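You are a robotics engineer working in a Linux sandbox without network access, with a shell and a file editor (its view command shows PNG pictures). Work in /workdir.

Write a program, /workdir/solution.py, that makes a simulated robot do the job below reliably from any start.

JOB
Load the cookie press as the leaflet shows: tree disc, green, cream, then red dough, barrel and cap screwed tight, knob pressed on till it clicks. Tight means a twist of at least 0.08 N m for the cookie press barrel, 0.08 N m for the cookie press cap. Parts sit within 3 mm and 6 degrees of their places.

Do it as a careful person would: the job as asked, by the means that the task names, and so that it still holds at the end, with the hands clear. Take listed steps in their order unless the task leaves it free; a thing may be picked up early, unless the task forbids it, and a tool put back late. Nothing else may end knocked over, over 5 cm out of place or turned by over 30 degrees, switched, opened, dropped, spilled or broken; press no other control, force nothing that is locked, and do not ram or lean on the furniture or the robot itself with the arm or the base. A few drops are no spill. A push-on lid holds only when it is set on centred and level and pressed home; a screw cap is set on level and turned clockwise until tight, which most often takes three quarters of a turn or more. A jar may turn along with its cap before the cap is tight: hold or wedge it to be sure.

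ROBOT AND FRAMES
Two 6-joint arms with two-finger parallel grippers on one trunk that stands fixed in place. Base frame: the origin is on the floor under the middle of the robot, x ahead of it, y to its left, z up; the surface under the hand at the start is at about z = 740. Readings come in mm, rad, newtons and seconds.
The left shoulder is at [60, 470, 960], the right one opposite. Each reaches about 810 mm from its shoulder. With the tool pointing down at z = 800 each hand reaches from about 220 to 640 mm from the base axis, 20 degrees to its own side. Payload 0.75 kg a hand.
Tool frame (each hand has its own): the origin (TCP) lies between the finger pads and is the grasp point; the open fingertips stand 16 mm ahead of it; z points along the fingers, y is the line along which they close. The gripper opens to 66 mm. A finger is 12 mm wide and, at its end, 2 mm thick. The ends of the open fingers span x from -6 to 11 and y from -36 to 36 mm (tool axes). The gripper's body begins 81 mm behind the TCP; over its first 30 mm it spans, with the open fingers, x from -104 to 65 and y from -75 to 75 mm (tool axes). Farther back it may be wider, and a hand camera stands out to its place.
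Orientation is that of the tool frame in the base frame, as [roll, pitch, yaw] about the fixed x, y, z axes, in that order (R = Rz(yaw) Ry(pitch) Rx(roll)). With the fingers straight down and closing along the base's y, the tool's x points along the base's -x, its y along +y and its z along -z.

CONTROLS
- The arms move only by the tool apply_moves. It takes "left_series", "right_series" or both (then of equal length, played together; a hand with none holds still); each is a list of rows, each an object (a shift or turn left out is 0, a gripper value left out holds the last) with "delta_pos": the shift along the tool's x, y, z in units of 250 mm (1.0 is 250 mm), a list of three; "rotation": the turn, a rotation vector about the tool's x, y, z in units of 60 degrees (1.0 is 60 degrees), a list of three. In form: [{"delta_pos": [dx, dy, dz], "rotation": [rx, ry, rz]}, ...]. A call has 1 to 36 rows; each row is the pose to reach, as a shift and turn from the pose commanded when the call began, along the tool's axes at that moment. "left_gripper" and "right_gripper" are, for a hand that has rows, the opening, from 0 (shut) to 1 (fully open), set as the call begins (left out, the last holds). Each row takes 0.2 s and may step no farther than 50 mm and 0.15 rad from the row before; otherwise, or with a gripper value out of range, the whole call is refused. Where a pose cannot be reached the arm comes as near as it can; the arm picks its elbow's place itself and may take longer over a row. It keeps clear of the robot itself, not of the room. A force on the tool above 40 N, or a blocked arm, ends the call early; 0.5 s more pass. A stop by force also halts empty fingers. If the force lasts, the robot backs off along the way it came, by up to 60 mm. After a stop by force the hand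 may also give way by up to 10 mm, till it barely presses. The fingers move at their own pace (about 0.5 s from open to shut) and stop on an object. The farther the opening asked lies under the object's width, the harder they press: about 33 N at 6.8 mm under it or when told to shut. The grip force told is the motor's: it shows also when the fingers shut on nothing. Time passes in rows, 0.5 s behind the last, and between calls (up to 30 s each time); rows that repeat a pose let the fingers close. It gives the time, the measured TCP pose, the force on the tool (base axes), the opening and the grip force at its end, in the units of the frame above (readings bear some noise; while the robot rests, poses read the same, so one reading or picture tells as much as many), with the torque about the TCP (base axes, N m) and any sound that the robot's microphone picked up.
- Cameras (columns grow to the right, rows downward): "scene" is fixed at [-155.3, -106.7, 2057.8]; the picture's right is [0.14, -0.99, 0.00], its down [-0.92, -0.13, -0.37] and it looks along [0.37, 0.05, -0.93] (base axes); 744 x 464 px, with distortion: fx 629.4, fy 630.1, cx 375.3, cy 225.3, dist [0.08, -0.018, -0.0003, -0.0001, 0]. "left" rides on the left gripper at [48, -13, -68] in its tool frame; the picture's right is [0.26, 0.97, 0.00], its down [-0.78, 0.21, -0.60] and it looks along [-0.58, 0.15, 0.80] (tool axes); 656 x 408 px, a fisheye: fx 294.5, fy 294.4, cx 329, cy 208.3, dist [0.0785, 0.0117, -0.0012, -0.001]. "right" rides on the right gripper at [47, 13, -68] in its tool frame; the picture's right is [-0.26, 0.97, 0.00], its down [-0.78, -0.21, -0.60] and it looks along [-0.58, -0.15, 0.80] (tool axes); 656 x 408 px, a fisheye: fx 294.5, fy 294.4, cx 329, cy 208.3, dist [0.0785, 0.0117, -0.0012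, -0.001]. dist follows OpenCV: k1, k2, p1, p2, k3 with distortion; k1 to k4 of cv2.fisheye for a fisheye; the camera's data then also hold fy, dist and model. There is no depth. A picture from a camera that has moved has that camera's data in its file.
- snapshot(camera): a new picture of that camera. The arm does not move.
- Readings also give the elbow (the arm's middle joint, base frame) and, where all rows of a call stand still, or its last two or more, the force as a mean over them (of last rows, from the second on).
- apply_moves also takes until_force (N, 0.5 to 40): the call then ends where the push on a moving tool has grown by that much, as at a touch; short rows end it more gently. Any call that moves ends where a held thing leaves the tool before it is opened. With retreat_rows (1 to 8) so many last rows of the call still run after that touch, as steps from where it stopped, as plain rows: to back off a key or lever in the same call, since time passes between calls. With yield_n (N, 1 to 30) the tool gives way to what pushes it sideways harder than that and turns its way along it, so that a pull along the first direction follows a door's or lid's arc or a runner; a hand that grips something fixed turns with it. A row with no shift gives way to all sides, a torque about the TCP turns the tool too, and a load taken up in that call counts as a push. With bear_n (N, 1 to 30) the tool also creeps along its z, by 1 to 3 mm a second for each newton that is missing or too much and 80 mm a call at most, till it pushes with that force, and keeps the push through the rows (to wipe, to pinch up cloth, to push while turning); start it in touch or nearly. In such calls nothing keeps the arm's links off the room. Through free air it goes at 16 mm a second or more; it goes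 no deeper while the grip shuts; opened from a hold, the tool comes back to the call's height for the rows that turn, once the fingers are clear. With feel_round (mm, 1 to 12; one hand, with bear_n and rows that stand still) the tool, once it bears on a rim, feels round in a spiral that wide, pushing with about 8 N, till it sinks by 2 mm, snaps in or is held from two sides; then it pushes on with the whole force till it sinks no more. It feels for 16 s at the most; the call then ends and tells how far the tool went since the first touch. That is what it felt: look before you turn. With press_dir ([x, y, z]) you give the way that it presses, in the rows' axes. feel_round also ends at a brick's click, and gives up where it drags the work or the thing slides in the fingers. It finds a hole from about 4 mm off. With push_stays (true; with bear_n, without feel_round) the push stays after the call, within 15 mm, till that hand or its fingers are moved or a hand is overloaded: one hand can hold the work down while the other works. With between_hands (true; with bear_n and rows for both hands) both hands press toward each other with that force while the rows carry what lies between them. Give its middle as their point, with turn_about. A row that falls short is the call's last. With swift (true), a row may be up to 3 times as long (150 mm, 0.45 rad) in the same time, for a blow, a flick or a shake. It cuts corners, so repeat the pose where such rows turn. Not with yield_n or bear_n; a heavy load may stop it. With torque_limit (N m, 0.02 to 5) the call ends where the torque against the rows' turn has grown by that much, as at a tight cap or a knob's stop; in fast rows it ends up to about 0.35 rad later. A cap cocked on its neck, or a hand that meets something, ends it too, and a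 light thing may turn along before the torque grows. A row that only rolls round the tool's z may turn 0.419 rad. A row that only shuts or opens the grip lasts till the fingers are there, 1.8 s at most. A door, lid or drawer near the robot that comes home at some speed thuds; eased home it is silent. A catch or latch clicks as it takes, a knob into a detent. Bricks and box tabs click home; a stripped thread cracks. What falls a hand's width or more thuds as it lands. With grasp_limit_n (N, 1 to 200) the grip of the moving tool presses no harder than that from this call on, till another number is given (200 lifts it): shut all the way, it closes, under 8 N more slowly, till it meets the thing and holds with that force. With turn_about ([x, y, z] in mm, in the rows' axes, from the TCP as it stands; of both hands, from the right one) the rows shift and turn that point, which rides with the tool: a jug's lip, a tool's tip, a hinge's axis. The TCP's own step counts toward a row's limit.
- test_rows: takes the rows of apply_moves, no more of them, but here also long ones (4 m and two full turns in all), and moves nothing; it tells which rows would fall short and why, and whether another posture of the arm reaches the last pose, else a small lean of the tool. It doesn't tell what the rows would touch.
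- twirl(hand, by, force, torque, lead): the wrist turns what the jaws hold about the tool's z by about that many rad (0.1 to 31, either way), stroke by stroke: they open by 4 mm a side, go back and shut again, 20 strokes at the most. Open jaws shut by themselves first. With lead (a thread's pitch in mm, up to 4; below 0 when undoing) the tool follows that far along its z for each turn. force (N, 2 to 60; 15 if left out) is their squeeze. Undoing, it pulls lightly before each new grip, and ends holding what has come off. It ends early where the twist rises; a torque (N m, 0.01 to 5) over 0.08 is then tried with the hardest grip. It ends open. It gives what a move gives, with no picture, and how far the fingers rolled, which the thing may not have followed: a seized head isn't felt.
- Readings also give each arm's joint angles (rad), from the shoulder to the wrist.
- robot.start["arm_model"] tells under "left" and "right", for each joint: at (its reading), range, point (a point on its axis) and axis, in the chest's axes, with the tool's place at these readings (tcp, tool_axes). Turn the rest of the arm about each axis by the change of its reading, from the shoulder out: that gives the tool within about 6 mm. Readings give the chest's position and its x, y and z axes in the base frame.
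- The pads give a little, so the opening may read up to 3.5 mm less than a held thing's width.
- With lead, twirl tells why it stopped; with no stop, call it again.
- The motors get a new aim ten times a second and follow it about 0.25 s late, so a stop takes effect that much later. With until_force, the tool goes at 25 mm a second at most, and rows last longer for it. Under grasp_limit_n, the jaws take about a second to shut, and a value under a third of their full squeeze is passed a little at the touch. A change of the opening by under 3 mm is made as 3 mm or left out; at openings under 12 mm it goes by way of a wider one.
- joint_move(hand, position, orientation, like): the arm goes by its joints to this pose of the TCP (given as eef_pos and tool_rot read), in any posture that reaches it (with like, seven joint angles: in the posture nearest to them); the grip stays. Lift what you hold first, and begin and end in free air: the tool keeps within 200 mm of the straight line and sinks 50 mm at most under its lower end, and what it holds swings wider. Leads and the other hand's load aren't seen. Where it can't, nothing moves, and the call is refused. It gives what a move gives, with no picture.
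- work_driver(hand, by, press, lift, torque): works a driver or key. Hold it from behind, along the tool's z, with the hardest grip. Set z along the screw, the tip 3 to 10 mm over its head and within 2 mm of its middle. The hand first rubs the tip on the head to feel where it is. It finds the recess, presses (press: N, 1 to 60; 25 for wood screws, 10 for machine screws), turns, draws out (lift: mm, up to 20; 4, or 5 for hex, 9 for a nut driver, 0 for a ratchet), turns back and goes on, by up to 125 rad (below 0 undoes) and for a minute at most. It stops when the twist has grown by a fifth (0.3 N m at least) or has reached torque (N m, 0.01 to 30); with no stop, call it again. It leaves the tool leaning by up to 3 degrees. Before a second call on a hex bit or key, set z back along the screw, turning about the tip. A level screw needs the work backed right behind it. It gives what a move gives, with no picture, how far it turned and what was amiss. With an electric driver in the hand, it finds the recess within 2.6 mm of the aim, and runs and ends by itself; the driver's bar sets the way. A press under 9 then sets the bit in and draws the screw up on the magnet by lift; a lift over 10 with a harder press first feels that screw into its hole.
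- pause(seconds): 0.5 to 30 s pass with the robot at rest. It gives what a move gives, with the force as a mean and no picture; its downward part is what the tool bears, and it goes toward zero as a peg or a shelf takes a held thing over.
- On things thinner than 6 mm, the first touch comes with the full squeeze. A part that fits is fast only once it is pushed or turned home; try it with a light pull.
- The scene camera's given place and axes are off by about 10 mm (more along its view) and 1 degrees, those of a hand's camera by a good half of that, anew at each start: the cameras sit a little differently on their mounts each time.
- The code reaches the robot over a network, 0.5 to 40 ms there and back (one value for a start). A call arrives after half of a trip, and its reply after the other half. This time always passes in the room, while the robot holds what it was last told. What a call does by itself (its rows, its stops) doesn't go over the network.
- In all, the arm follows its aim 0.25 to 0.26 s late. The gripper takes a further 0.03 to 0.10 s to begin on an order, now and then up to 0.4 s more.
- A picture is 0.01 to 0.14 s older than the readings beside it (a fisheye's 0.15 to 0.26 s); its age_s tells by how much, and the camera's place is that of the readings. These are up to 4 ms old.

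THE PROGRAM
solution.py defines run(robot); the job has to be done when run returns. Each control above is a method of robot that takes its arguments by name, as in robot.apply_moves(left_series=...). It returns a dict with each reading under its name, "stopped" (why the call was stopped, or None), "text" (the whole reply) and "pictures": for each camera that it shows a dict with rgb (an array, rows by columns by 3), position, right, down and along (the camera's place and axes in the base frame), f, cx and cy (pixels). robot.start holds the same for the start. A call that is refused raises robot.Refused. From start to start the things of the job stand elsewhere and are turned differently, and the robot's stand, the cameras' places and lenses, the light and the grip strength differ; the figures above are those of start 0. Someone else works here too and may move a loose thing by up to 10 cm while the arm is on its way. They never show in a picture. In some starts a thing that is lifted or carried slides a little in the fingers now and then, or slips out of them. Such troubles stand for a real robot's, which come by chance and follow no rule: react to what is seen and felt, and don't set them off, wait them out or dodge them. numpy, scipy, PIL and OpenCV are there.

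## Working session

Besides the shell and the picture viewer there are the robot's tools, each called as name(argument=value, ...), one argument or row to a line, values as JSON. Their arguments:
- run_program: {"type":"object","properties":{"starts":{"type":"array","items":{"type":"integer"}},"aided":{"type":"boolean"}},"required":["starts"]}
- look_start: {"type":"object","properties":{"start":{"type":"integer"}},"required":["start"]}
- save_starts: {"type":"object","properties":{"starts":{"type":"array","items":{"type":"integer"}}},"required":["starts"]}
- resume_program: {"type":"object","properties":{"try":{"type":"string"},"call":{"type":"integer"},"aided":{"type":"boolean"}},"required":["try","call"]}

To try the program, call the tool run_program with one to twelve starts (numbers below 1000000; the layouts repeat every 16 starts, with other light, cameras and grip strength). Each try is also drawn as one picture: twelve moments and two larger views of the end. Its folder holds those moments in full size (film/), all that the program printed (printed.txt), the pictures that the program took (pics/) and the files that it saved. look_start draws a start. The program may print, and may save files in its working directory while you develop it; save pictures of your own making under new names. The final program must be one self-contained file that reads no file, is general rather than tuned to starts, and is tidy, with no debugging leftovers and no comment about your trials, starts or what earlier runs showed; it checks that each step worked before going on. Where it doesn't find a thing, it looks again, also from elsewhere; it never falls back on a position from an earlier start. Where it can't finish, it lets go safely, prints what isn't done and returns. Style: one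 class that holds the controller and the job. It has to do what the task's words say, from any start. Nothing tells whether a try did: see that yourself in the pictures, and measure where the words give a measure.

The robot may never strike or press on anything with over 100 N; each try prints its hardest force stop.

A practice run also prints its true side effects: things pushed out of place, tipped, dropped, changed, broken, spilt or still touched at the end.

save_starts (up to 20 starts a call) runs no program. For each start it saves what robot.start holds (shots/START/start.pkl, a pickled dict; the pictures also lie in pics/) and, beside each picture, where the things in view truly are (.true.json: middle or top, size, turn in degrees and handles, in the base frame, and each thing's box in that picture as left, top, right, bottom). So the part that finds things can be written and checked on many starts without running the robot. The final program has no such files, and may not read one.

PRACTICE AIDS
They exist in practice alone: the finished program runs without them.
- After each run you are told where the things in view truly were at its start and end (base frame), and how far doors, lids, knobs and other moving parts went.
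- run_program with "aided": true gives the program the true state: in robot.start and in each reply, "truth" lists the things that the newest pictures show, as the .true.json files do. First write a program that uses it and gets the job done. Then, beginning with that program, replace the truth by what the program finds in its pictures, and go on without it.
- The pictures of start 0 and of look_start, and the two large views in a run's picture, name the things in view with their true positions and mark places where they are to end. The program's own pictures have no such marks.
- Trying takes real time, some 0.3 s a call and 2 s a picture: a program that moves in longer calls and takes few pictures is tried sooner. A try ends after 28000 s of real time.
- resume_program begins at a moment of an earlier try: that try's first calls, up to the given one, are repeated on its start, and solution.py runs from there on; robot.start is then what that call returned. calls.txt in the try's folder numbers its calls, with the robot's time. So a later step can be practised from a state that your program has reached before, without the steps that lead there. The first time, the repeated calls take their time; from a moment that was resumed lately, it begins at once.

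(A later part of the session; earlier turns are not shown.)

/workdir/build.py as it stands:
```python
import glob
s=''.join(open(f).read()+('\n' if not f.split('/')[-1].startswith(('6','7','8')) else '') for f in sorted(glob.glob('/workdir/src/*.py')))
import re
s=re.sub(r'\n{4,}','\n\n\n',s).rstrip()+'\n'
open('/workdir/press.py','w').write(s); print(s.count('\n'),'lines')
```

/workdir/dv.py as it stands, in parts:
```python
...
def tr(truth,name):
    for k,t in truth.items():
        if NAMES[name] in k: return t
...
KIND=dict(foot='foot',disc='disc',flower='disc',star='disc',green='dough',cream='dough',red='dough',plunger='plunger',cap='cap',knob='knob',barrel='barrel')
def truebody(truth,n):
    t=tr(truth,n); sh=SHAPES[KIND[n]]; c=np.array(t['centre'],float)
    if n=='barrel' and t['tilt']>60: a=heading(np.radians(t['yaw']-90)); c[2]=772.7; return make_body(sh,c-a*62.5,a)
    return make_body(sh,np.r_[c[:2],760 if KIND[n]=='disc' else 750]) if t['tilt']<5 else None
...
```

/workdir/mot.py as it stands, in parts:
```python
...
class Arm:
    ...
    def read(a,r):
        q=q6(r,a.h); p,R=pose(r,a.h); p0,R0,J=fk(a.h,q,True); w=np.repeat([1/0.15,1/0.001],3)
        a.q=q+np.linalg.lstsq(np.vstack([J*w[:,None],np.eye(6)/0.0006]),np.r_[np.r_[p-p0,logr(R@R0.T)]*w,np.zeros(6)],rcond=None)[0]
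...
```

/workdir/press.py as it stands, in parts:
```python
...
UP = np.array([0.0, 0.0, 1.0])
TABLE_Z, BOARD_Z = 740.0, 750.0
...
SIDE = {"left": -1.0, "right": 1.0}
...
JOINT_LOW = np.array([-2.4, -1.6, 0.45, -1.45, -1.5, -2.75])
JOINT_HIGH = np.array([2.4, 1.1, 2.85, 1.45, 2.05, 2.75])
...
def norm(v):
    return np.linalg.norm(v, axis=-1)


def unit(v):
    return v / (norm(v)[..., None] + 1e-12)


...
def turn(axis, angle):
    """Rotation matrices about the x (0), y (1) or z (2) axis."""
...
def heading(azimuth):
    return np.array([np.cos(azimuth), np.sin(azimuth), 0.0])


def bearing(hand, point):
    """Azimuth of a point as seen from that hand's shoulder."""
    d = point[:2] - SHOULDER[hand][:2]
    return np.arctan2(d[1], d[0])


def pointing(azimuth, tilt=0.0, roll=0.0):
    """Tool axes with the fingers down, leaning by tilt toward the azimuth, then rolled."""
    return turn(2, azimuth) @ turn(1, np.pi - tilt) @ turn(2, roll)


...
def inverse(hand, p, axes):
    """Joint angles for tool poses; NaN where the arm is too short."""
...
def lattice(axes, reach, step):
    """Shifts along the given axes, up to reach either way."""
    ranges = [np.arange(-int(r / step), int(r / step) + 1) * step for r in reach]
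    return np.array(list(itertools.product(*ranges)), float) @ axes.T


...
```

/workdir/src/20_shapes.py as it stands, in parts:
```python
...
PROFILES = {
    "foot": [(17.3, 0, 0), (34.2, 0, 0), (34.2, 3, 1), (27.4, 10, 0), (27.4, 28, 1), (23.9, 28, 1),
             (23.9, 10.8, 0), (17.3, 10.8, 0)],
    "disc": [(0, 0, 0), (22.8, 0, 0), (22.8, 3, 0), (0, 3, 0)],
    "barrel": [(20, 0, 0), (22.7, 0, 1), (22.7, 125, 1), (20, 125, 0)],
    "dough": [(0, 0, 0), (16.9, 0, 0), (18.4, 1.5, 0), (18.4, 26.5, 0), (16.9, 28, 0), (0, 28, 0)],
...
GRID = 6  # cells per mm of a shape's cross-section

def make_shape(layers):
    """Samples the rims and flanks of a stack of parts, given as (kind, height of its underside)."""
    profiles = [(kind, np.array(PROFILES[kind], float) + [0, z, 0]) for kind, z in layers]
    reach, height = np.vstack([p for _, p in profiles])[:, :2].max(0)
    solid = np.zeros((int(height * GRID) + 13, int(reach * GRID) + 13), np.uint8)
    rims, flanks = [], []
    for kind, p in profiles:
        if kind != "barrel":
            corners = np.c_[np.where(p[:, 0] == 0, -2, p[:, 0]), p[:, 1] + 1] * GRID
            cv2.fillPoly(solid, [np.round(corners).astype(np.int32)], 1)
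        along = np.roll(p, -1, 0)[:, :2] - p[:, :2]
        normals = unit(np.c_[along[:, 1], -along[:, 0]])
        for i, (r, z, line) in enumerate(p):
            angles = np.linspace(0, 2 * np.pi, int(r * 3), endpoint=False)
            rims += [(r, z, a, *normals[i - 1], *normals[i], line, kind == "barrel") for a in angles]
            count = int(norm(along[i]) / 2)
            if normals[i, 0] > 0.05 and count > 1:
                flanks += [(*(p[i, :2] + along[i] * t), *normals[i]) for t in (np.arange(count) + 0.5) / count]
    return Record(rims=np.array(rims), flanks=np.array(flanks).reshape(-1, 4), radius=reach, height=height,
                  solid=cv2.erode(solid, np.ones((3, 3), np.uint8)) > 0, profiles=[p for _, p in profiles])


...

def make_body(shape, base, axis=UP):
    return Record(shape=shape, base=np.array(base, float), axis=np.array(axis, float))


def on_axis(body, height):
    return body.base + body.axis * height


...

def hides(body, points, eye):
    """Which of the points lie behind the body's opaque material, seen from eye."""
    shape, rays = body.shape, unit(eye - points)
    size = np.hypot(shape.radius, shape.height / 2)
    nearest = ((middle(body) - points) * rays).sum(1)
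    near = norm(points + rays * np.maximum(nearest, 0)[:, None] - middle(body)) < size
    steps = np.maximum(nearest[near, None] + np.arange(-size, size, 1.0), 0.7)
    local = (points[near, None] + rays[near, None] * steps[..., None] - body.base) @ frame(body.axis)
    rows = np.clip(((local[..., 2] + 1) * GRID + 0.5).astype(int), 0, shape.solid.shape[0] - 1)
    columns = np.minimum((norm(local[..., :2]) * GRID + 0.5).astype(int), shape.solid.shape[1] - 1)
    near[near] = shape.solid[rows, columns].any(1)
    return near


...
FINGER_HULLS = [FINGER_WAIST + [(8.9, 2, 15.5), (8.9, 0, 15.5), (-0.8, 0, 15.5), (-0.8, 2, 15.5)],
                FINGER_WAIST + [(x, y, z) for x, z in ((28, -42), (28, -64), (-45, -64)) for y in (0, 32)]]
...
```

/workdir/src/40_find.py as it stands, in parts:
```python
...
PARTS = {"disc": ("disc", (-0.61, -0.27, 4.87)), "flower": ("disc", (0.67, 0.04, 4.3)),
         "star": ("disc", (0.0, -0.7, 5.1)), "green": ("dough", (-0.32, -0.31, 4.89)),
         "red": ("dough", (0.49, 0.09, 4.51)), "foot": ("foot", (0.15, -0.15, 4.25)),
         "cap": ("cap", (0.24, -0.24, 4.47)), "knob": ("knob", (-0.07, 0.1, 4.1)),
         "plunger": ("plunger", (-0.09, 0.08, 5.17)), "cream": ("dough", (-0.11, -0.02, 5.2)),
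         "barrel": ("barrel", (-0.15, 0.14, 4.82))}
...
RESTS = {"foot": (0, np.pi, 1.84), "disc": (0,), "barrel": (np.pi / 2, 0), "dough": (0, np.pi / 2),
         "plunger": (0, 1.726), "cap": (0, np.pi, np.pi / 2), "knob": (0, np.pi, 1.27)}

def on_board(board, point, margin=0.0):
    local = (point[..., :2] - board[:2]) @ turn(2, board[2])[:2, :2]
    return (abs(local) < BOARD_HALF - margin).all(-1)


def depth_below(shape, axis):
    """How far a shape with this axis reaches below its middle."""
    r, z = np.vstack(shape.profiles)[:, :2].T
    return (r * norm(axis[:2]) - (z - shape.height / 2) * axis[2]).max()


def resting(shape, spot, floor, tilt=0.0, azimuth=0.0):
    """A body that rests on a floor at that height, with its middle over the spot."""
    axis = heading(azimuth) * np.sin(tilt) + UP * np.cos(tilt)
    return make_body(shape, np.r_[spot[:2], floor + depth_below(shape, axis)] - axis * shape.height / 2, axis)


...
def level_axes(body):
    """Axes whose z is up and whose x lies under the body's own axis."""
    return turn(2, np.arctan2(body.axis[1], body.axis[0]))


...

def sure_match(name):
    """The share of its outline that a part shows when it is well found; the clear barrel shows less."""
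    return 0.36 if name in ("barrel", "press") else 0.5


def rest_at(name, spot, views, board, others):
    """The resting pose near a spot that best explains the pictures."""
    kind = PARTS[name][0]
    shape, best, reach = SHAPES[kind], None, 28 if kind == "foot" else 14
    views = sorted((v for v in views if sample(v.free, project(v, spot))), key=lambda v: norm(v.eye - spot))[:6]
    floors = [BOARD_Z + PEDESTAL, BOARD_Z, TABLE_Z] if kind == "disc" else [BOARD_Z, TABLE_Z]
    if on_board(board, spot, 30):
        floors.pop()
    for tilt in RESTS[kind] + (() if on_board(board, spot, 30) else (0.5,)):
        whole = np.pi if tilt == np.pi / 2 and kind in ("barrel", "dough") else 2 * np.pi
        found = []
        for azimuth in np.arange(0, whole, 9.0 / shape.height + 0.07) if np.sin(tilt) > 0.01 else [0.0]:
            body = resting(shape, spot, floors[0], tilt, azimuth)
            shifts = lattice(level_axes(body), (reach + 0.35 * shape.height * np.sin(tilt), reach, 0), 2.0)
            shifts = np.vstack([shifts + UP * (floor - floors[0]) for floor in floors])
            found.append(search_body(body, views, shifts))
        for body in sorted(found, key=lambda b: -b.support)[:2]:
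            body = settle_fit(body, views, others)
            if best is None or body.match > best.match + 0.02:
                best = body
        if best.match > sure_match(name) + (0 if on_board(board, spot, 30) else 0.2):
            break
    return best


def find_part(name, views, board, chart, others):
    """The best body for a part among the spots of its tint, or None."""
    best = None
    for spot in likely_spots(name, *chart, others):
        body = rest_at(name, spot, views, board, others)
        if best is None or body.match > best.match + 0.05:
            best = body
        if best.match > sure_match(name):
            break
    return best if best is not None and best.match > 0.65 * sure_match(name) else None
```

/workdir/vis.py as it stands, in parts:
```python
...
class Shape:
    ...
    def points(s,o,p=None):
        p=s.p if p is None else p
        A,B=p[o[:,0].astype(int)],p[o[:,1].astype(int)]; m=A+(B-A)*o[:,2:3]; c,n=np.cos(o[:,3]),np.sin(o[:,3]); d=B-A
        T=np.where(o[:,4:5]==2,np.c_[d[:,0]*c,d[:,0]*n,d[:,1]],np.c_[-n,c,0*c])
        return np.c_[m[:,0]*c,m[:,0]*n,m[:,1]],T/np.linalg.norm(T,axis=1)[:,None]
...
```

View /tmp/a.png

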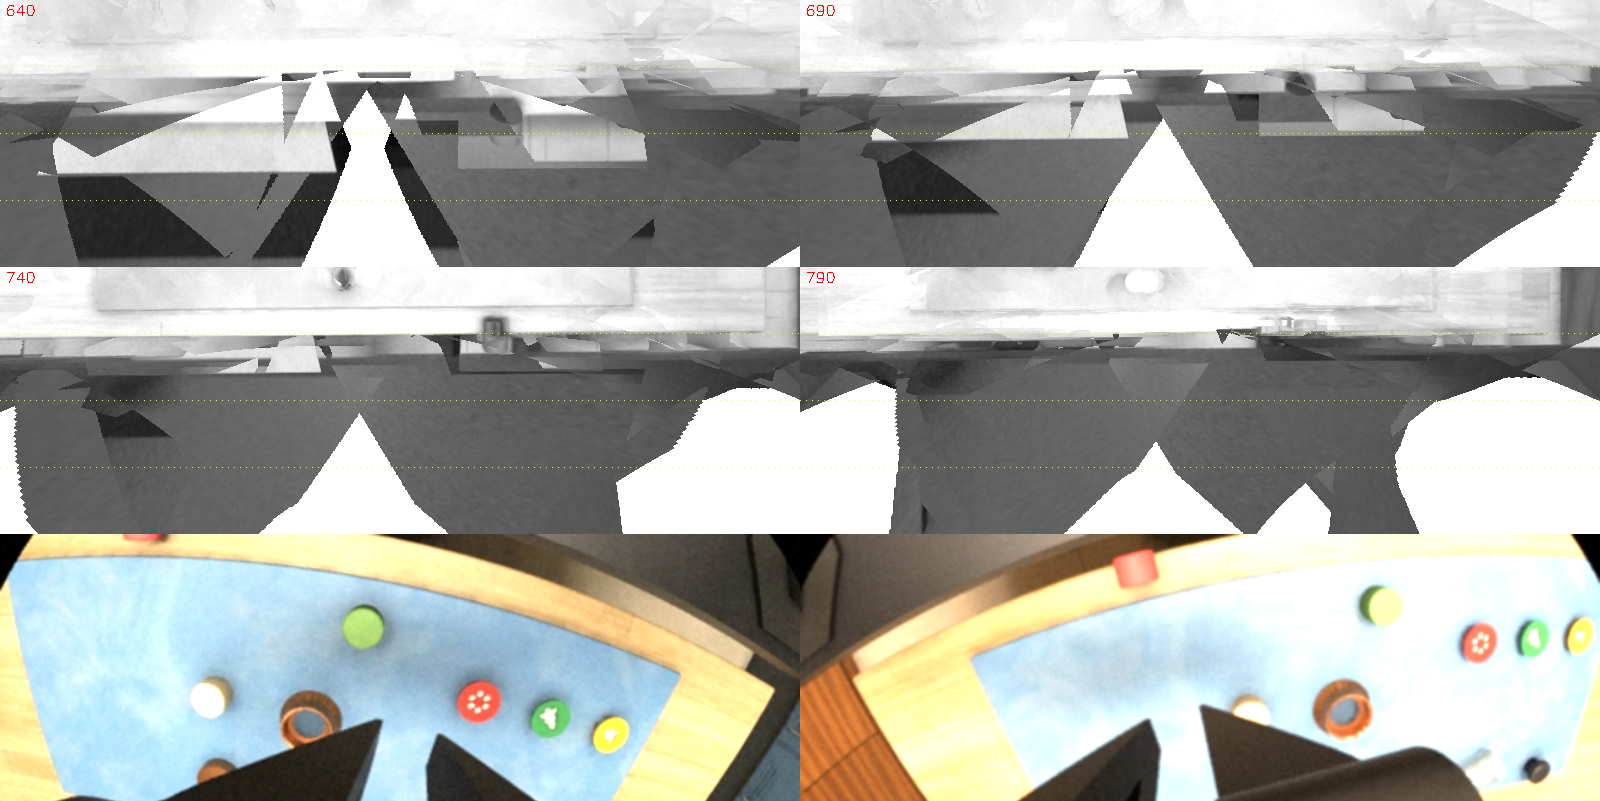

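```bash
cd /workdir; python3 - <<'E'
s=open('src/20_shapes.py').read()
a=s.index('def make_shape('); b=s.index('def make_body(')
s=s[:a]+'''def make_shape(kind, layers, loose=()):
    """Samples the rims and flanks of a stack of parts, given as (kind, height of its underside).

    Loose parts hide things and take up room, but their own edges are not looked for.
    """
    profiles = [np.array(PROFILES[part], float) + [0, z, 0] for part, z in (*layers, *loose)]
    reach, height = np.vstack(profiles)[:, :2].max(0)
    solid = np.zeros((int(height * GRID) + 13, int(reach * GRID) + 13), np.uint8)
    for (part, _), p in zip((*layers, *loose), profiles):
        if part != "barrel":
            corners = np.c_[np.where(p[:, 0] == 0, -2, p[:, 0]), p[:, 1] + 1] * GRID
            cv2.fillPoly(solid, [np.round(corners).astype(np.int32)], 1)
    rims, flanks = [], []
    for (part, _), p in zip(layers, profiles):
        along = np.roll(p, -1, 0)[:, :2] - p[:, :2]
        normals = unit(np.c_[along[:, 1], -along[:, 0]])
        for i, (r, z, line) in enumerate(p):
            angles = np.linspace(0, 2 * np.pi, int(r * 3), endpoint=False)
            rims += [(r, z, a, *normals[i - 1], *normals[i], line, part == "barrel") for a in angles]
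            count = int(norm(along[i]) / 2)
            if normals[i, 0] > 0.05 and count > 1:
                flanks += [(*(p[i, :2] + along[i] * t), *normals[i]) for t in (np.arange(count) + 0.5) / count]
    skin = np.vstack([np.linspace(p, np.roll(p, -1, 0), 25)[..., :2].reshape(-1, 2) for p in profiles])
    bounds = np.linspace(0, height, int(height / 32) + 2)
    balls = [((low + high) / 2, norm(skin[(skin[:, 1] >= low) & (skin[:, 1] <= high)] - [0, (low + high) / 2]).max())
             for low, high in zip(bounds, bounds[1:])]
    return Record(kind=kind, rims=np.array(rims), flanks=np.array(flanks).reshape(-1, 4), skin=skin, balls=np.array(balls),
                  radius=reach, height=height, solid=cv2.erode(solid, np.ones((3, 3), np.uint8)) > 0)


SHAPES = {kind: make_shape(kind, [(kind, 0)]) for kind in PROFILES}


'''+s[b:]
s=s.replace('''def hides(''','''def flipped(body):
    return make_body(body.shape, on_axis(body, body.shape.height), -body.axis)


def placed(body, p, axes):
    """A body that is given in the axes of a frame, in the frame's own surroundings."""
    return make_body(body.shape, p + axes @ body.base, axes @ body.axis)


def seen_from(body, p, axes):
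    return placed(body, -p @ axes, axes.T)


def hides(''')
open('src/20_shapes.py','w').write(s)
s=open('src/40_find.py').read()
s=s.replace('np.vstack(shape.profiles)[:, :2].T','shape.skin.T')
s=s.replace('"knob": (0, np.pi, 1.27)}','"knob": (0, np.pi, 1.27), "press": (0, 1.655)}')
s=s.replace('''def sure_match(name):''','''def sure_match(shape):''').replace('if name in ("barrel", "press") else 0.5','if shape.kind in ("barrel", "press") else 0.5')
s=s.replace('def rest_at(name, spot,','def rest_at(shape, spot,').replace('''    kind = PARTS[name][0]
    shape, best, reach = SHAPES[kind], None, 28 if kind == "foot" else 14
''','''    kind, best, reach = shape.kind, None, 28 if shape.radius > 30 else 14
''').replace('sure_match(name)','sure_match(shape)').replace('def find_part(name, views','def find_part(name, shape, views').replace('rest_at(name, spot','rest_at(shape, spot')
open('src/40_find.py','w').write(s)
E
cat > src/50_plan.py <<'E'
# ---------------------------------------------------------------- planning

# The hand as boxes in tool axes: x range, z range, how far each reaches beyond a pad, and whether it spans both sides.
HAND_BOXES = np.array([(-3, 10, 5, 16, 5, 0), (-11, 15, -15, 5, 13, 0), (-20, 21, -40, -15, 24, 0), (-45, 28, -75, -40, 32, 1),
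                       (-108, 69, -111, -76, 46, 2), (-119, 60, -220, -100, 46, 2), (36, 78, -97, -57, 0, 2)], float)
# Grasps: the height on the part's axis, the tool's lean from that axis, and where that point lies in the tool's x and z.
# The first grasp of each kind is the one with which the part is fitted to the press.
LEANS = np.radians(np.arange(-170, 181, 10))
GRASPS = {
    "foot": [(20, lean, 3, 9) for lean in LEANS],
    "disc": [(1.5, 0, 3.5, 13)] + [(1.5, lean, 4, 14.6) for lean in LEANS[15:20]],
    "barrel": [(121, 0, 1, 0)] + [(62.5 + 30 * np.cos(lean), lean, 3, z) for lean in LEANS for z in (3, 10)],
    "dough": [(22, 0, 2, 10)] + [(14, lean, 3, 8) for lean in LEANS],
    "plunger": [(88, 0, 2, 4)] + [(45, lean, 3, 8) for lean in LEANS],
    "cap": [(10, 0, 1, 10)] + [(10, lean, 4, 11) for lean in LEANS],
    "knob": [(21, 0, 2, 8)] + [(21, lean, 3, 8) for lean in LEANS],
    "press": [(112, lean, 3, 3) for lean in LEANS],
}
# The width at which each kind is held, the squeeze, and the opening with which the hand comes and goes.
GRIPS = {"foot": (54.8, 20, 66), "disc": (45.6, 10, 66), "barrel": (45.4, 200, 66), "dough": (36.8, 5, 62),
         "plunger": (11.4, 200, 44), "cap": (54.0, 200, 66), "knob": (39.4, 200, 64), "press": (45.4, 200, 66)}


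def balls_of(bodies):
    """Spheres (x, y, z, radius) that cover the bodies."""
    return np.array([[*on_axis(body, z), r] for body in bodies for z, r in body.shape.balls]).reshape(-1, 4)


def headroom(board, points):
    """Distance of points from the board, the table, the leaflet behind them and the robot's own platform."""
    x, z = points[..., 0], points[..., 2]
    platform = np.maximum(x - 175, z - 840)
    leaflet = np.maximum(0.81 * (board[0] + 190 - x) + 0.58 * (z - TABLE_Z), z - 1015)
    return np.minimum(z - np.where(on_board(board, points, -4), BOARD_Z, TABLE_Z), np.minimum(platform, leaflet))


def clearance(p, axes, width, balls, board):
    """Least distance of the hand from the spheres and from the room, for each of many poses."""
    x0, x1, z0, z1, beyond, solid = HAND_BOXES.T
    y0, y1 = np.where(solid > 0, 0, width / 2), np.where(solid > 1, 33, width / 2) + beyond
    corners = [(x, y + width / 2, z) for hull in FINGER_HULLS for x, y, z in hull]
    corners += [(x, y1[i], z) for i in (4, 5, 6) for x in (x0[i], x1[i]) for z in (z0[i], z1[i])]
    corners = np.unique(np.vstack([corners, np.array(corners) * [1, -1, 1]]), axis=0)
    gap = headroom(board, p[:, None] + corners @ np.swapaxes(axes, 1, 2)).min(1)
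    x, y, z = np.moveaxis((balls[:, :3] - p[:, None]) @ axes, -1, 0)
    for box in zip(x0, x1, y0, y1, z0, z1):
        outside = sum((v - v.clip(box[2 * i], box[2 * i + 1])) ** 2 for i, v in enumerate((x, abs(y), z)))
        gap = np.minimum(gap, (np.sqrt(outside) - balls[:, 3]).min(1, initial=np.inf) - 3)
    return gap


def posture_cost(arm, p, axes, spare=0.0):
    """Zero for easy postures, rising near the joints' limits, infinite beyond them."""
    q = inverse(arm.hand, p - arm.model[9:12], axes) - arm.model[:6]
    low = np.maximum(JOINT_LOW, [-9, -9, 0.55, -9, 0.15, -9])
    room = np.nan_to_num(np.minimum(q - low, JOINT_HIGH - q).min(-1), nan=-1) - spare
    return np.where(room > 0, np.maximum(0.3 - room, 0), np.inf)


def pose_cost(arm, p, axes, width, balls, board, spare=0.0):
    """How awkward each tool pose is: for the joints, also when raised, by its tilt, and for lack of room."""
    p, axes = np.broadcast_arrays(p[..., None], axes)
    p, cost = p[..., 0], np.where(axes[..., 2, 2] < -0.15, 0.3 * (1 + axes[..., 2, 2]) + abs(axes[..., 2, 1]), np.inf)
    for lift in (0, 55):
        able = np.isfinite(cost)
        cost[able] += posture_cost(arm, p[able] + UP * lift, axes[able], spare)
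    able = np.isfinite(cost)
    gap = clearance(p[able], axes[able], width, balls, board) - 20 * spare
    cost[able] += np.where(gap > 0, np.maximum(6 - gap, 0) * 0.04, np.inf)
    return cost


def grasp_poses(body, grasps, turns):
    """Tool poses for each grasp and each turn about the body's axis; at turn 0 the fingers close level."""
    height, lean, x, z = np.array(grasps, float).T
    own = level_axes(body) @ turn(1, np.arccos(np.clip(body.axis[2], -1, 1)))
    axes = own @ turn(2, np.array(turns)) @ turn(1, np.pi - lean)[:, None]
    pads = axes[..., 0] * x[:, None, None] + axes[..., 2] * z[:, None, None]
    return on_axis(body, height[:, None, None]) - pads, axes


def turns_for(body, fine):
    """The turns about a body's axis from which it is worth trying to take it."""
    if abs(body.axis[2]) > 0.99:
        return np.arange(0, 2 * np.pi, np.pi / (18 if fine else 8))
    near = np.arange(-0.5, 0.51, 0.1) if fine else np.zeros(1)
    return np.r_[near, near + np.pi]


def free_spots(board, pitch):
    return lattice(turn(2, board[2]), (120, 350, 0), pitch) + np.r_[board[:2], 0]


def elbow_room(body, spots, balls):
    """The gap between the spheres and a body that is shifted to each of the spots."""
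    own = balls_of([body])
    centres = own[:, :3] + spots[:, None]
    return (norm(centres[:, :, None] - balls[:, :3]) - own[:, 3, None] - balls[:, 3]).min((1, 2), initial=np.inf)


def place_costs(arms, body, spots, balls, board):
    """For a body resting on each spot: the cost of each arm's and grasp's best turn, and that turn."""
    grasps, turns = GRASPS[body.shape.kind], turns_for(body, False)
    p, axes = grasp_poses(body, grasps, turns)
    cost = np.stack([pose_cost(arm, p + spots[:, None, None], axes, GRIPS[body.shape.kind][2], balls, board, 0.06)
                     for arm in arms], 1)
    gap = elbow_room(body, spots, balls)
    crowding = np.where(gap > 15, np.maximum(70 - gap, 0) * 0.004, np.inf)
    return cost.min(-1) + crowding[:, None, None], turns[cost.argmin(-1)]


def plan_hop(arms, bodies, balls, board, fitter=None, spot_cost=None, held=None):
    """The next pick and place on the cheapest way to a goal, over any number of regrasps by either arm.

    The goal is the fitting grasp of the arm fitter, or else to stand upright where spot_cost is low. Bodies are
    the poses in which the part may be thought to lie; held is (arm, grasp) when it is in a hand already.
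    """
    shape, spots = bodies[0].shape, free_spots(board, 30.0)
    grasps, width = GRASPS[shape.kind], GRIPS[shape.kind][2]
    if held is None:
        poses = [grasp_poses(body, grasps, turns_for(body, True)) for body in bodies]
        pick = np.array([[pose_cost(arm, *pose, width, balls, board) for pose in poses] for arm in arms])
    else:
        pick = np.full((2, 1, len(grasps), 1), np.inf)
        pick[arms.index(held[0]), 0, held[1]] = 0
    ending = np.full((2, len(grasps)), np.inf)
    if fitter is not None:
        ending[arms.index(fitter), 0] = 0
    rests, costs, turns, remaining, best = [], [], [], ending, None
    for tilt in (None, *sorted(RESTS[shape.kind], key=np.sin)):
        if tilt not in (None, np.pi):
            for azimuth in np.arange(0, 6.28, np.pi / 4) if tilt else [0.0]:
                body = resting(shape, np.zeros(2), BOARD_Z, tilt, azimuth)
                some = spots[::4] if tilt else spots
                cost, angle = place_costs(arms, body, some, balls, board)
                rests += [(body, spot) for spot in some]
                costs, turns = costs + list(cost), turns + list(angle)
            table, goal = np.array(costs), np.full(len(rests), np.inf)
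            if spot_cost is not None:
                goal[:len(spots)] = spot_cost(spots)
            for _ in range(5):
                onward = table + np.minimum(goal, 1 + (table + remaining).min((1, 2)))[:, None, None]
                remaining = np.minimum(ending, onward.min(0))
        total = pick + remaining[:, None, :, None]
        if total.min() < (0.8 if tilt is None else np.inf):
            best = np.unravel_index(total.argmin(), total.shape)
            break
    if best is None:
        return None
    a, b, g, t = best
    hop = Record(arm=arms[a], body=bodies[b], grasp=g, turn=turns_for(bodies[b], True)[t], place=None)
    if np.isinf(ending[a, g]):
        n = onward[:, a, g].argmin()
        hop.place, hop.place_turn = placed(rests[n][0], rests[n][1], np.eye(3)), turns[n][a, g]
    return hop


def station_cost(arm, spots, low, high):
    """How awkward it is for an arm to work straight down over each spot, between two heights of the TCP."""
    azimuth = np.array([bearing(arm.hand, spot) for spot in spots])
    return sum(posture_cost(arm, spots * [1, 1, 0] + UP * z, pointing(azimuth), 0.2) for z in (low, high))
E
python3 build.py; cat > /tmp/t6.py <<'E'
from dv import *
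import json,pickle
def layout(k):
    T={}
    for f in glob.glob(f'shots/{k}/pics/*.true.json')+glob.glob(f'shots/{k}/*.true.json'):
        j=json.load(open(f)); j=j['things'] if isinstance(j,dict) else j
        for t in j: T[t['name']]=t
    return T
for k in range(16): 
    T=layout(k); print(k,len(T),tr(T,'board')['centre'],[ (n,tr(T,n)['centre'][:2],tr(T,n)['yaw'],tr(T,n)['tilt']) for n in ('barrel','foot') if tr(T,n)],[n for n in KIND if not tr(T,n)])
E
./py /tmp/t6.py
```

```text
975 lines
0 12 [356.0, -7.0, 750.0] [('barrel', [499.0, 208.0], 123.0, 90), ('foot', [456.0, 66.0], 44.0, 0)] []
1 12 [455.0, -100.0, 750.0] [('barrel', [579.0, 38.0], -143.0, 90), ('foot', [541.0, -127.0], -162.0, 0)] []
2 13 [400.0, 67.0, 750.0] [('barrel', [534.0, 161.0], -122.0, 90), ('foot', [488.0, 27.0], -141.0, 0)] []
3 13 [455.0, 100.0, 750.0] [('barrel', [599.0, 142.0], -145.0, 90), ('foot', [359.0, 119.0], 10.0, 0)] []
4 12 [451.0, -85.0, 750.0] [('barrel', [507.0, 120.0], -95.0, 90), ('foot', [427.0, -113.0], -41.0, 0)] []
5 12 [496.0, -39.0, 750.0] [('barrel', [576.0, 136.0], -136.0, 90), ('foot', [575.0, 32.0], -140.0, 0)] []
6 12 [549.0, 14.0, 750.0] [('barrel', [668.0, 265.0], -1.0, 90), ('foot', [556.0, -15.0], -56.0, 0)] []
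7 12 [405.0, -20.0, 750.0] [('barrel', [547.0, 265.0], 58.0, 90), ('foot', [343.0, -5.0], -112.0, 0)] []
8 13 [409.0, -97.0, 750.0] [('barrel', [568.0, 166.0], 64.0, 90), ('foot', [332.0, -131.0], -153.0, 0)] []
9 12 [443.0, -77.0, 750.0] [('barrel', [585.0, -54.0], -172.0, 90), ('foot', [447.0, -76.0], 46.0, 0)] []
10 12 [498.0, 140.0, 750.0] [('barrel', [639.0, 444.0], 148.0, 90), ('foot', [589.0, 210.0], -155.0, 0)] []
11 13 [355.0, 0.0, 750.0] [('barrel', [499.0, 69.0], 160.0, 90), ('foot', [333.0, 47.0], 103.0, 0)] []
12 13 [355.0, -50.0, 750.0] [('barrel', [485.0, -20.0], 67.0, 90), ('foot', [340.0, -17.0], 153.0, 0)] []
13 12 [402.0, 55.0, 750.0] [('barrel', [550.0, 98.0], -24.0, 90), ('foot', [362.0, 20.0], 38.0, 0)] []
14 12 [452.0, -6.0, 750.0] [('barrel', [547.0, 242.0], -136.0, 90), ('foot', [401.0, -5.0], 116.0, 0)] []
15 13 [405.0, 50.0, 750.0] [('barrel', [525.0, 206.0], -156.0, 90), ('foot', [394.0, 41.0], 158.0, 0)] []
```

```bash
cd /workdir; cat >> dv.py <<'E'
import json
def layout(k):
    T={}
    for kk in (k,k+16,k+32):
      for f in glob.glob(f'shots/{kk}/pics/*.true.json')+glob.glob(f'shots/{kk}/*.true.json'):
        j=json.load(open(f)); j=j['things'] if isinstance(j,dict) else j
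        for t in j: T[t['name']]=t
    return T
def anybody(T,n):
    t=tr(T,n); sh=SHAPES[KIND[n]]; b=truebody(T,n)
    if b: return b
    a=heading(np.radians(t['yaw']-90))*np.sin(np.radians(t['tilt']))+UP*np.cos(np.radians(t['tilt']))
    return make_body(sh,np.array(t['centre'])+.5-a*sh.height/2,a)
E
cat > /tmp/t6.py <<'E'
from dv import *
L,R=arms=[Record(hand=h,model=np.zeros(18)) for h in SIDE]
PRESS=make_shape('press',[('foot',0),('barrel',14)],[('disc',11)])
for k in range(int(sys.argv[1]),16,2):
    T=layout(k); board=np.r_[tr(T,'board')['centre'][:2],0]; P={n:anybody(T,n) for n in KIND}; out=[]; t0=time.time()
    def go(n,sym=False,**kw):
        s=n[:4]+':'
        for i in range(6):
            balls=balls_of([b for m,b in P.items() if m!=n])
            h=plan_hop(arms,[P[n]]+([flipped(P[n])] if sym else []),balls,board,**kw); sym=sym and n!='barrel'
            if h is None: s+='FAIL!!!'; break
            g=GRASPS[P[n].shape.kind][h.grasp]; s+='%s%d'%(h.arm.hand[0],round(np.degrees(g[1])))
            if abs(h.body.axis[2])<.99 and abs(np.sin(h.turn))>.01: s+='~%d'%np.degrees(np.arcsin(np.sin(h.turn)))
            s+=' '
            if h.place is None: break
            P[n]=h.place
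            if 'spot_cost' in kw and np.isfinite(kw['spot_cost'](P[n].base[None]*[1,1,0]))[0]: break
        out.append(s)
    s1=lambda sp: station_cost(L,sp,785,935)
    if np.isinf(s1(P['foot'].base[None]))[0]: go('foot',spot_cost=s1)
    go('disc',fitter=L); del P['disc']
    go('barrel',True,fitter=L); P['barrel']=flipped(P['barrel']); go('barrel',fitter=L); del P['barrel']
    P['foot']=make_body(PRESS,P['foot'].base)
    s2=lambda sp: station_cost(R,sp,890,1000)+np.where(radius('left',sp)<765,0,np.inf)
    go('foot',spot_cost=s2); out.append('%.0f'%min(norm(b.base[:2]-P['foot'].base[:2]) for n,b in P.items() if n!='foot'))
    for n in ('green','cream','red','plunger','cap','knob'): go(n,KIND[n]=='dough',fitter=R); del P[n]
    print(k,'%.0fs'%(time.time()-t0),'| '.join(out),flush=True)
E
./py /tmp/t6.py 0 > /tmp/o0 2>&1 & ./py /tmp/t6.py 1 > /tmp/o1 2>&1; wait; cat /tmp/o0 /tmp/o1
```

```text
0 4s foot:l-20 | disc:l0 | barr:l-40 l0 | barr:r130 l60 l0 | foot:l0 | 164| gree:r0 | crea:r0 | red:r0 | plun:r0 | cap:r0 | knob:l-30 r0 
2 5s foot:l30 | disc:l0 | barr:l90~5 l60 l0 | barr:l130 r-50 l0 | foot:l10 | 203| gree:r0 | crea:r0 | red:r0 | plun:l-40 r0 | cap:r0 | knob:l30 r0 
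4 3s foot:r-20 | disc:l0 | barr:l50 l0 | barr:l-120 l60 l0 | foot:r0 | 134| gree:r0 | crea:r0 | red:r0 | plun:r0 | cap:r30 r0 | knob:l30 r0 
6 2s foot:l40 | disc:l0 | barr:l-60~11 l0 | barr:l-120 l60~11 l0 | foot:r40 | 94| gree:r0 | crea:r0 | red:r-20 r0 | plun:r30 r0 | cap:r0 | knob:l40 r0 
8 3s foot:r-10 | disc:l0 | barr:l-60 l0 | barr:l-120 l60 l0 | foot:r0 | 144| gree:r0 | crea:r0 | red:r0 | plun:r0 | cap:r0 | knob:l20 r0 
10 3s foot:l20 | disc:l0 | barr:l80 l0 | barr:l110 l-50 l0 | foot:l40 | 78| gree:r0 | crea:r-20 r0 | red:FAIL!!!| plun:l40 r0 | cap:r0 | knob:l10 r30 r0 
12 3s foot:l-20 | disc:l0 | barr:l50 l0 | barr:r-120 l-50 l0 | foot:l0 | 139| gree:r0 | crea:r0 | red:r0 | plun:r0 | cap:r0 | knob:l-30 r0 
14 3s foot:l20 | disc:l0 | barr:l60 l0 | barr:l-120 l-40 l0 | foot:r-20 | 115| gree:r0 | crea:r0 | red:r-30~5 r0 | plun:r50 r0 | cap:r0 | knob:l40 r0 
1 4s foot:r-20 l30 | disc:l0 | barr:l-50 l0 | barr:r-130 r50 l0 | foot:l20 | 139| gree:r0 | crea:r0 | red:r0 | plun:r0 | cap:r0 | knob:l40 r0 
3 4s disc:l0 | barr:l-50 l0 | barr:l-110 l-50 l0 | foot:r40 | 124| gree:r0 | crea:r0 | red:r0 | plun:l40 r0 | cap:r40 r0 | knob:l20 r0 
5 3s foot:l40 | disc:l0 | barr:l-60 l0 | barr:l-110 l60 l0 | foot:r20 | 103| gree:r-10 r0 | crea:r0 | red:r0 | plun:r30 r0 | cap:r0 | knob:l30 r0 
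7 3s foot:l10 | disc:l0 | barr:l-70 l0 | barr:l130 r-50 l0 | foot:l10 | 196| gree:r0 | crea:r0 | red:r0 | plun:r0 | cap:r0 | knob:l30 r0 
9 3s foot:r20 | disc:l0 | barr:r-50~-17 l0 | barr:l-120 l60 l0 | foot:r0 | 105| gree:r0 | crea:r-40 r0 | red:r0 | plun:r0 | cap:r0 | knob:l20 r0 
11 3s disc:l0 | barr:l70~-17 l0 | barr:l-110 l-50 l0 | foot:r10 | 141| gree:r0 | crea:r0 | red:r0 | plun:r0 | cap:r0 | knob:l0 r0 
13 3s disc:l0 | barr:l-60~17 l0 | barr:l120 l60 l0 | foot:r-10 | 135| gree:r0 | crea:r0 | red:r-30~11 r0 | plun:l0 r0 | cap:r0 | knob:l20 r0 
15 4s disc:l0 | barr:l60 l0 | barr:l-120 l-50 l0 | foot:r20 | 140| gree:l0 r0 | crea:r0 | red:r-70~5 r-40 r0 | plun:l20 r0 | cap:r20 r0 | knob:l20 r0 
```

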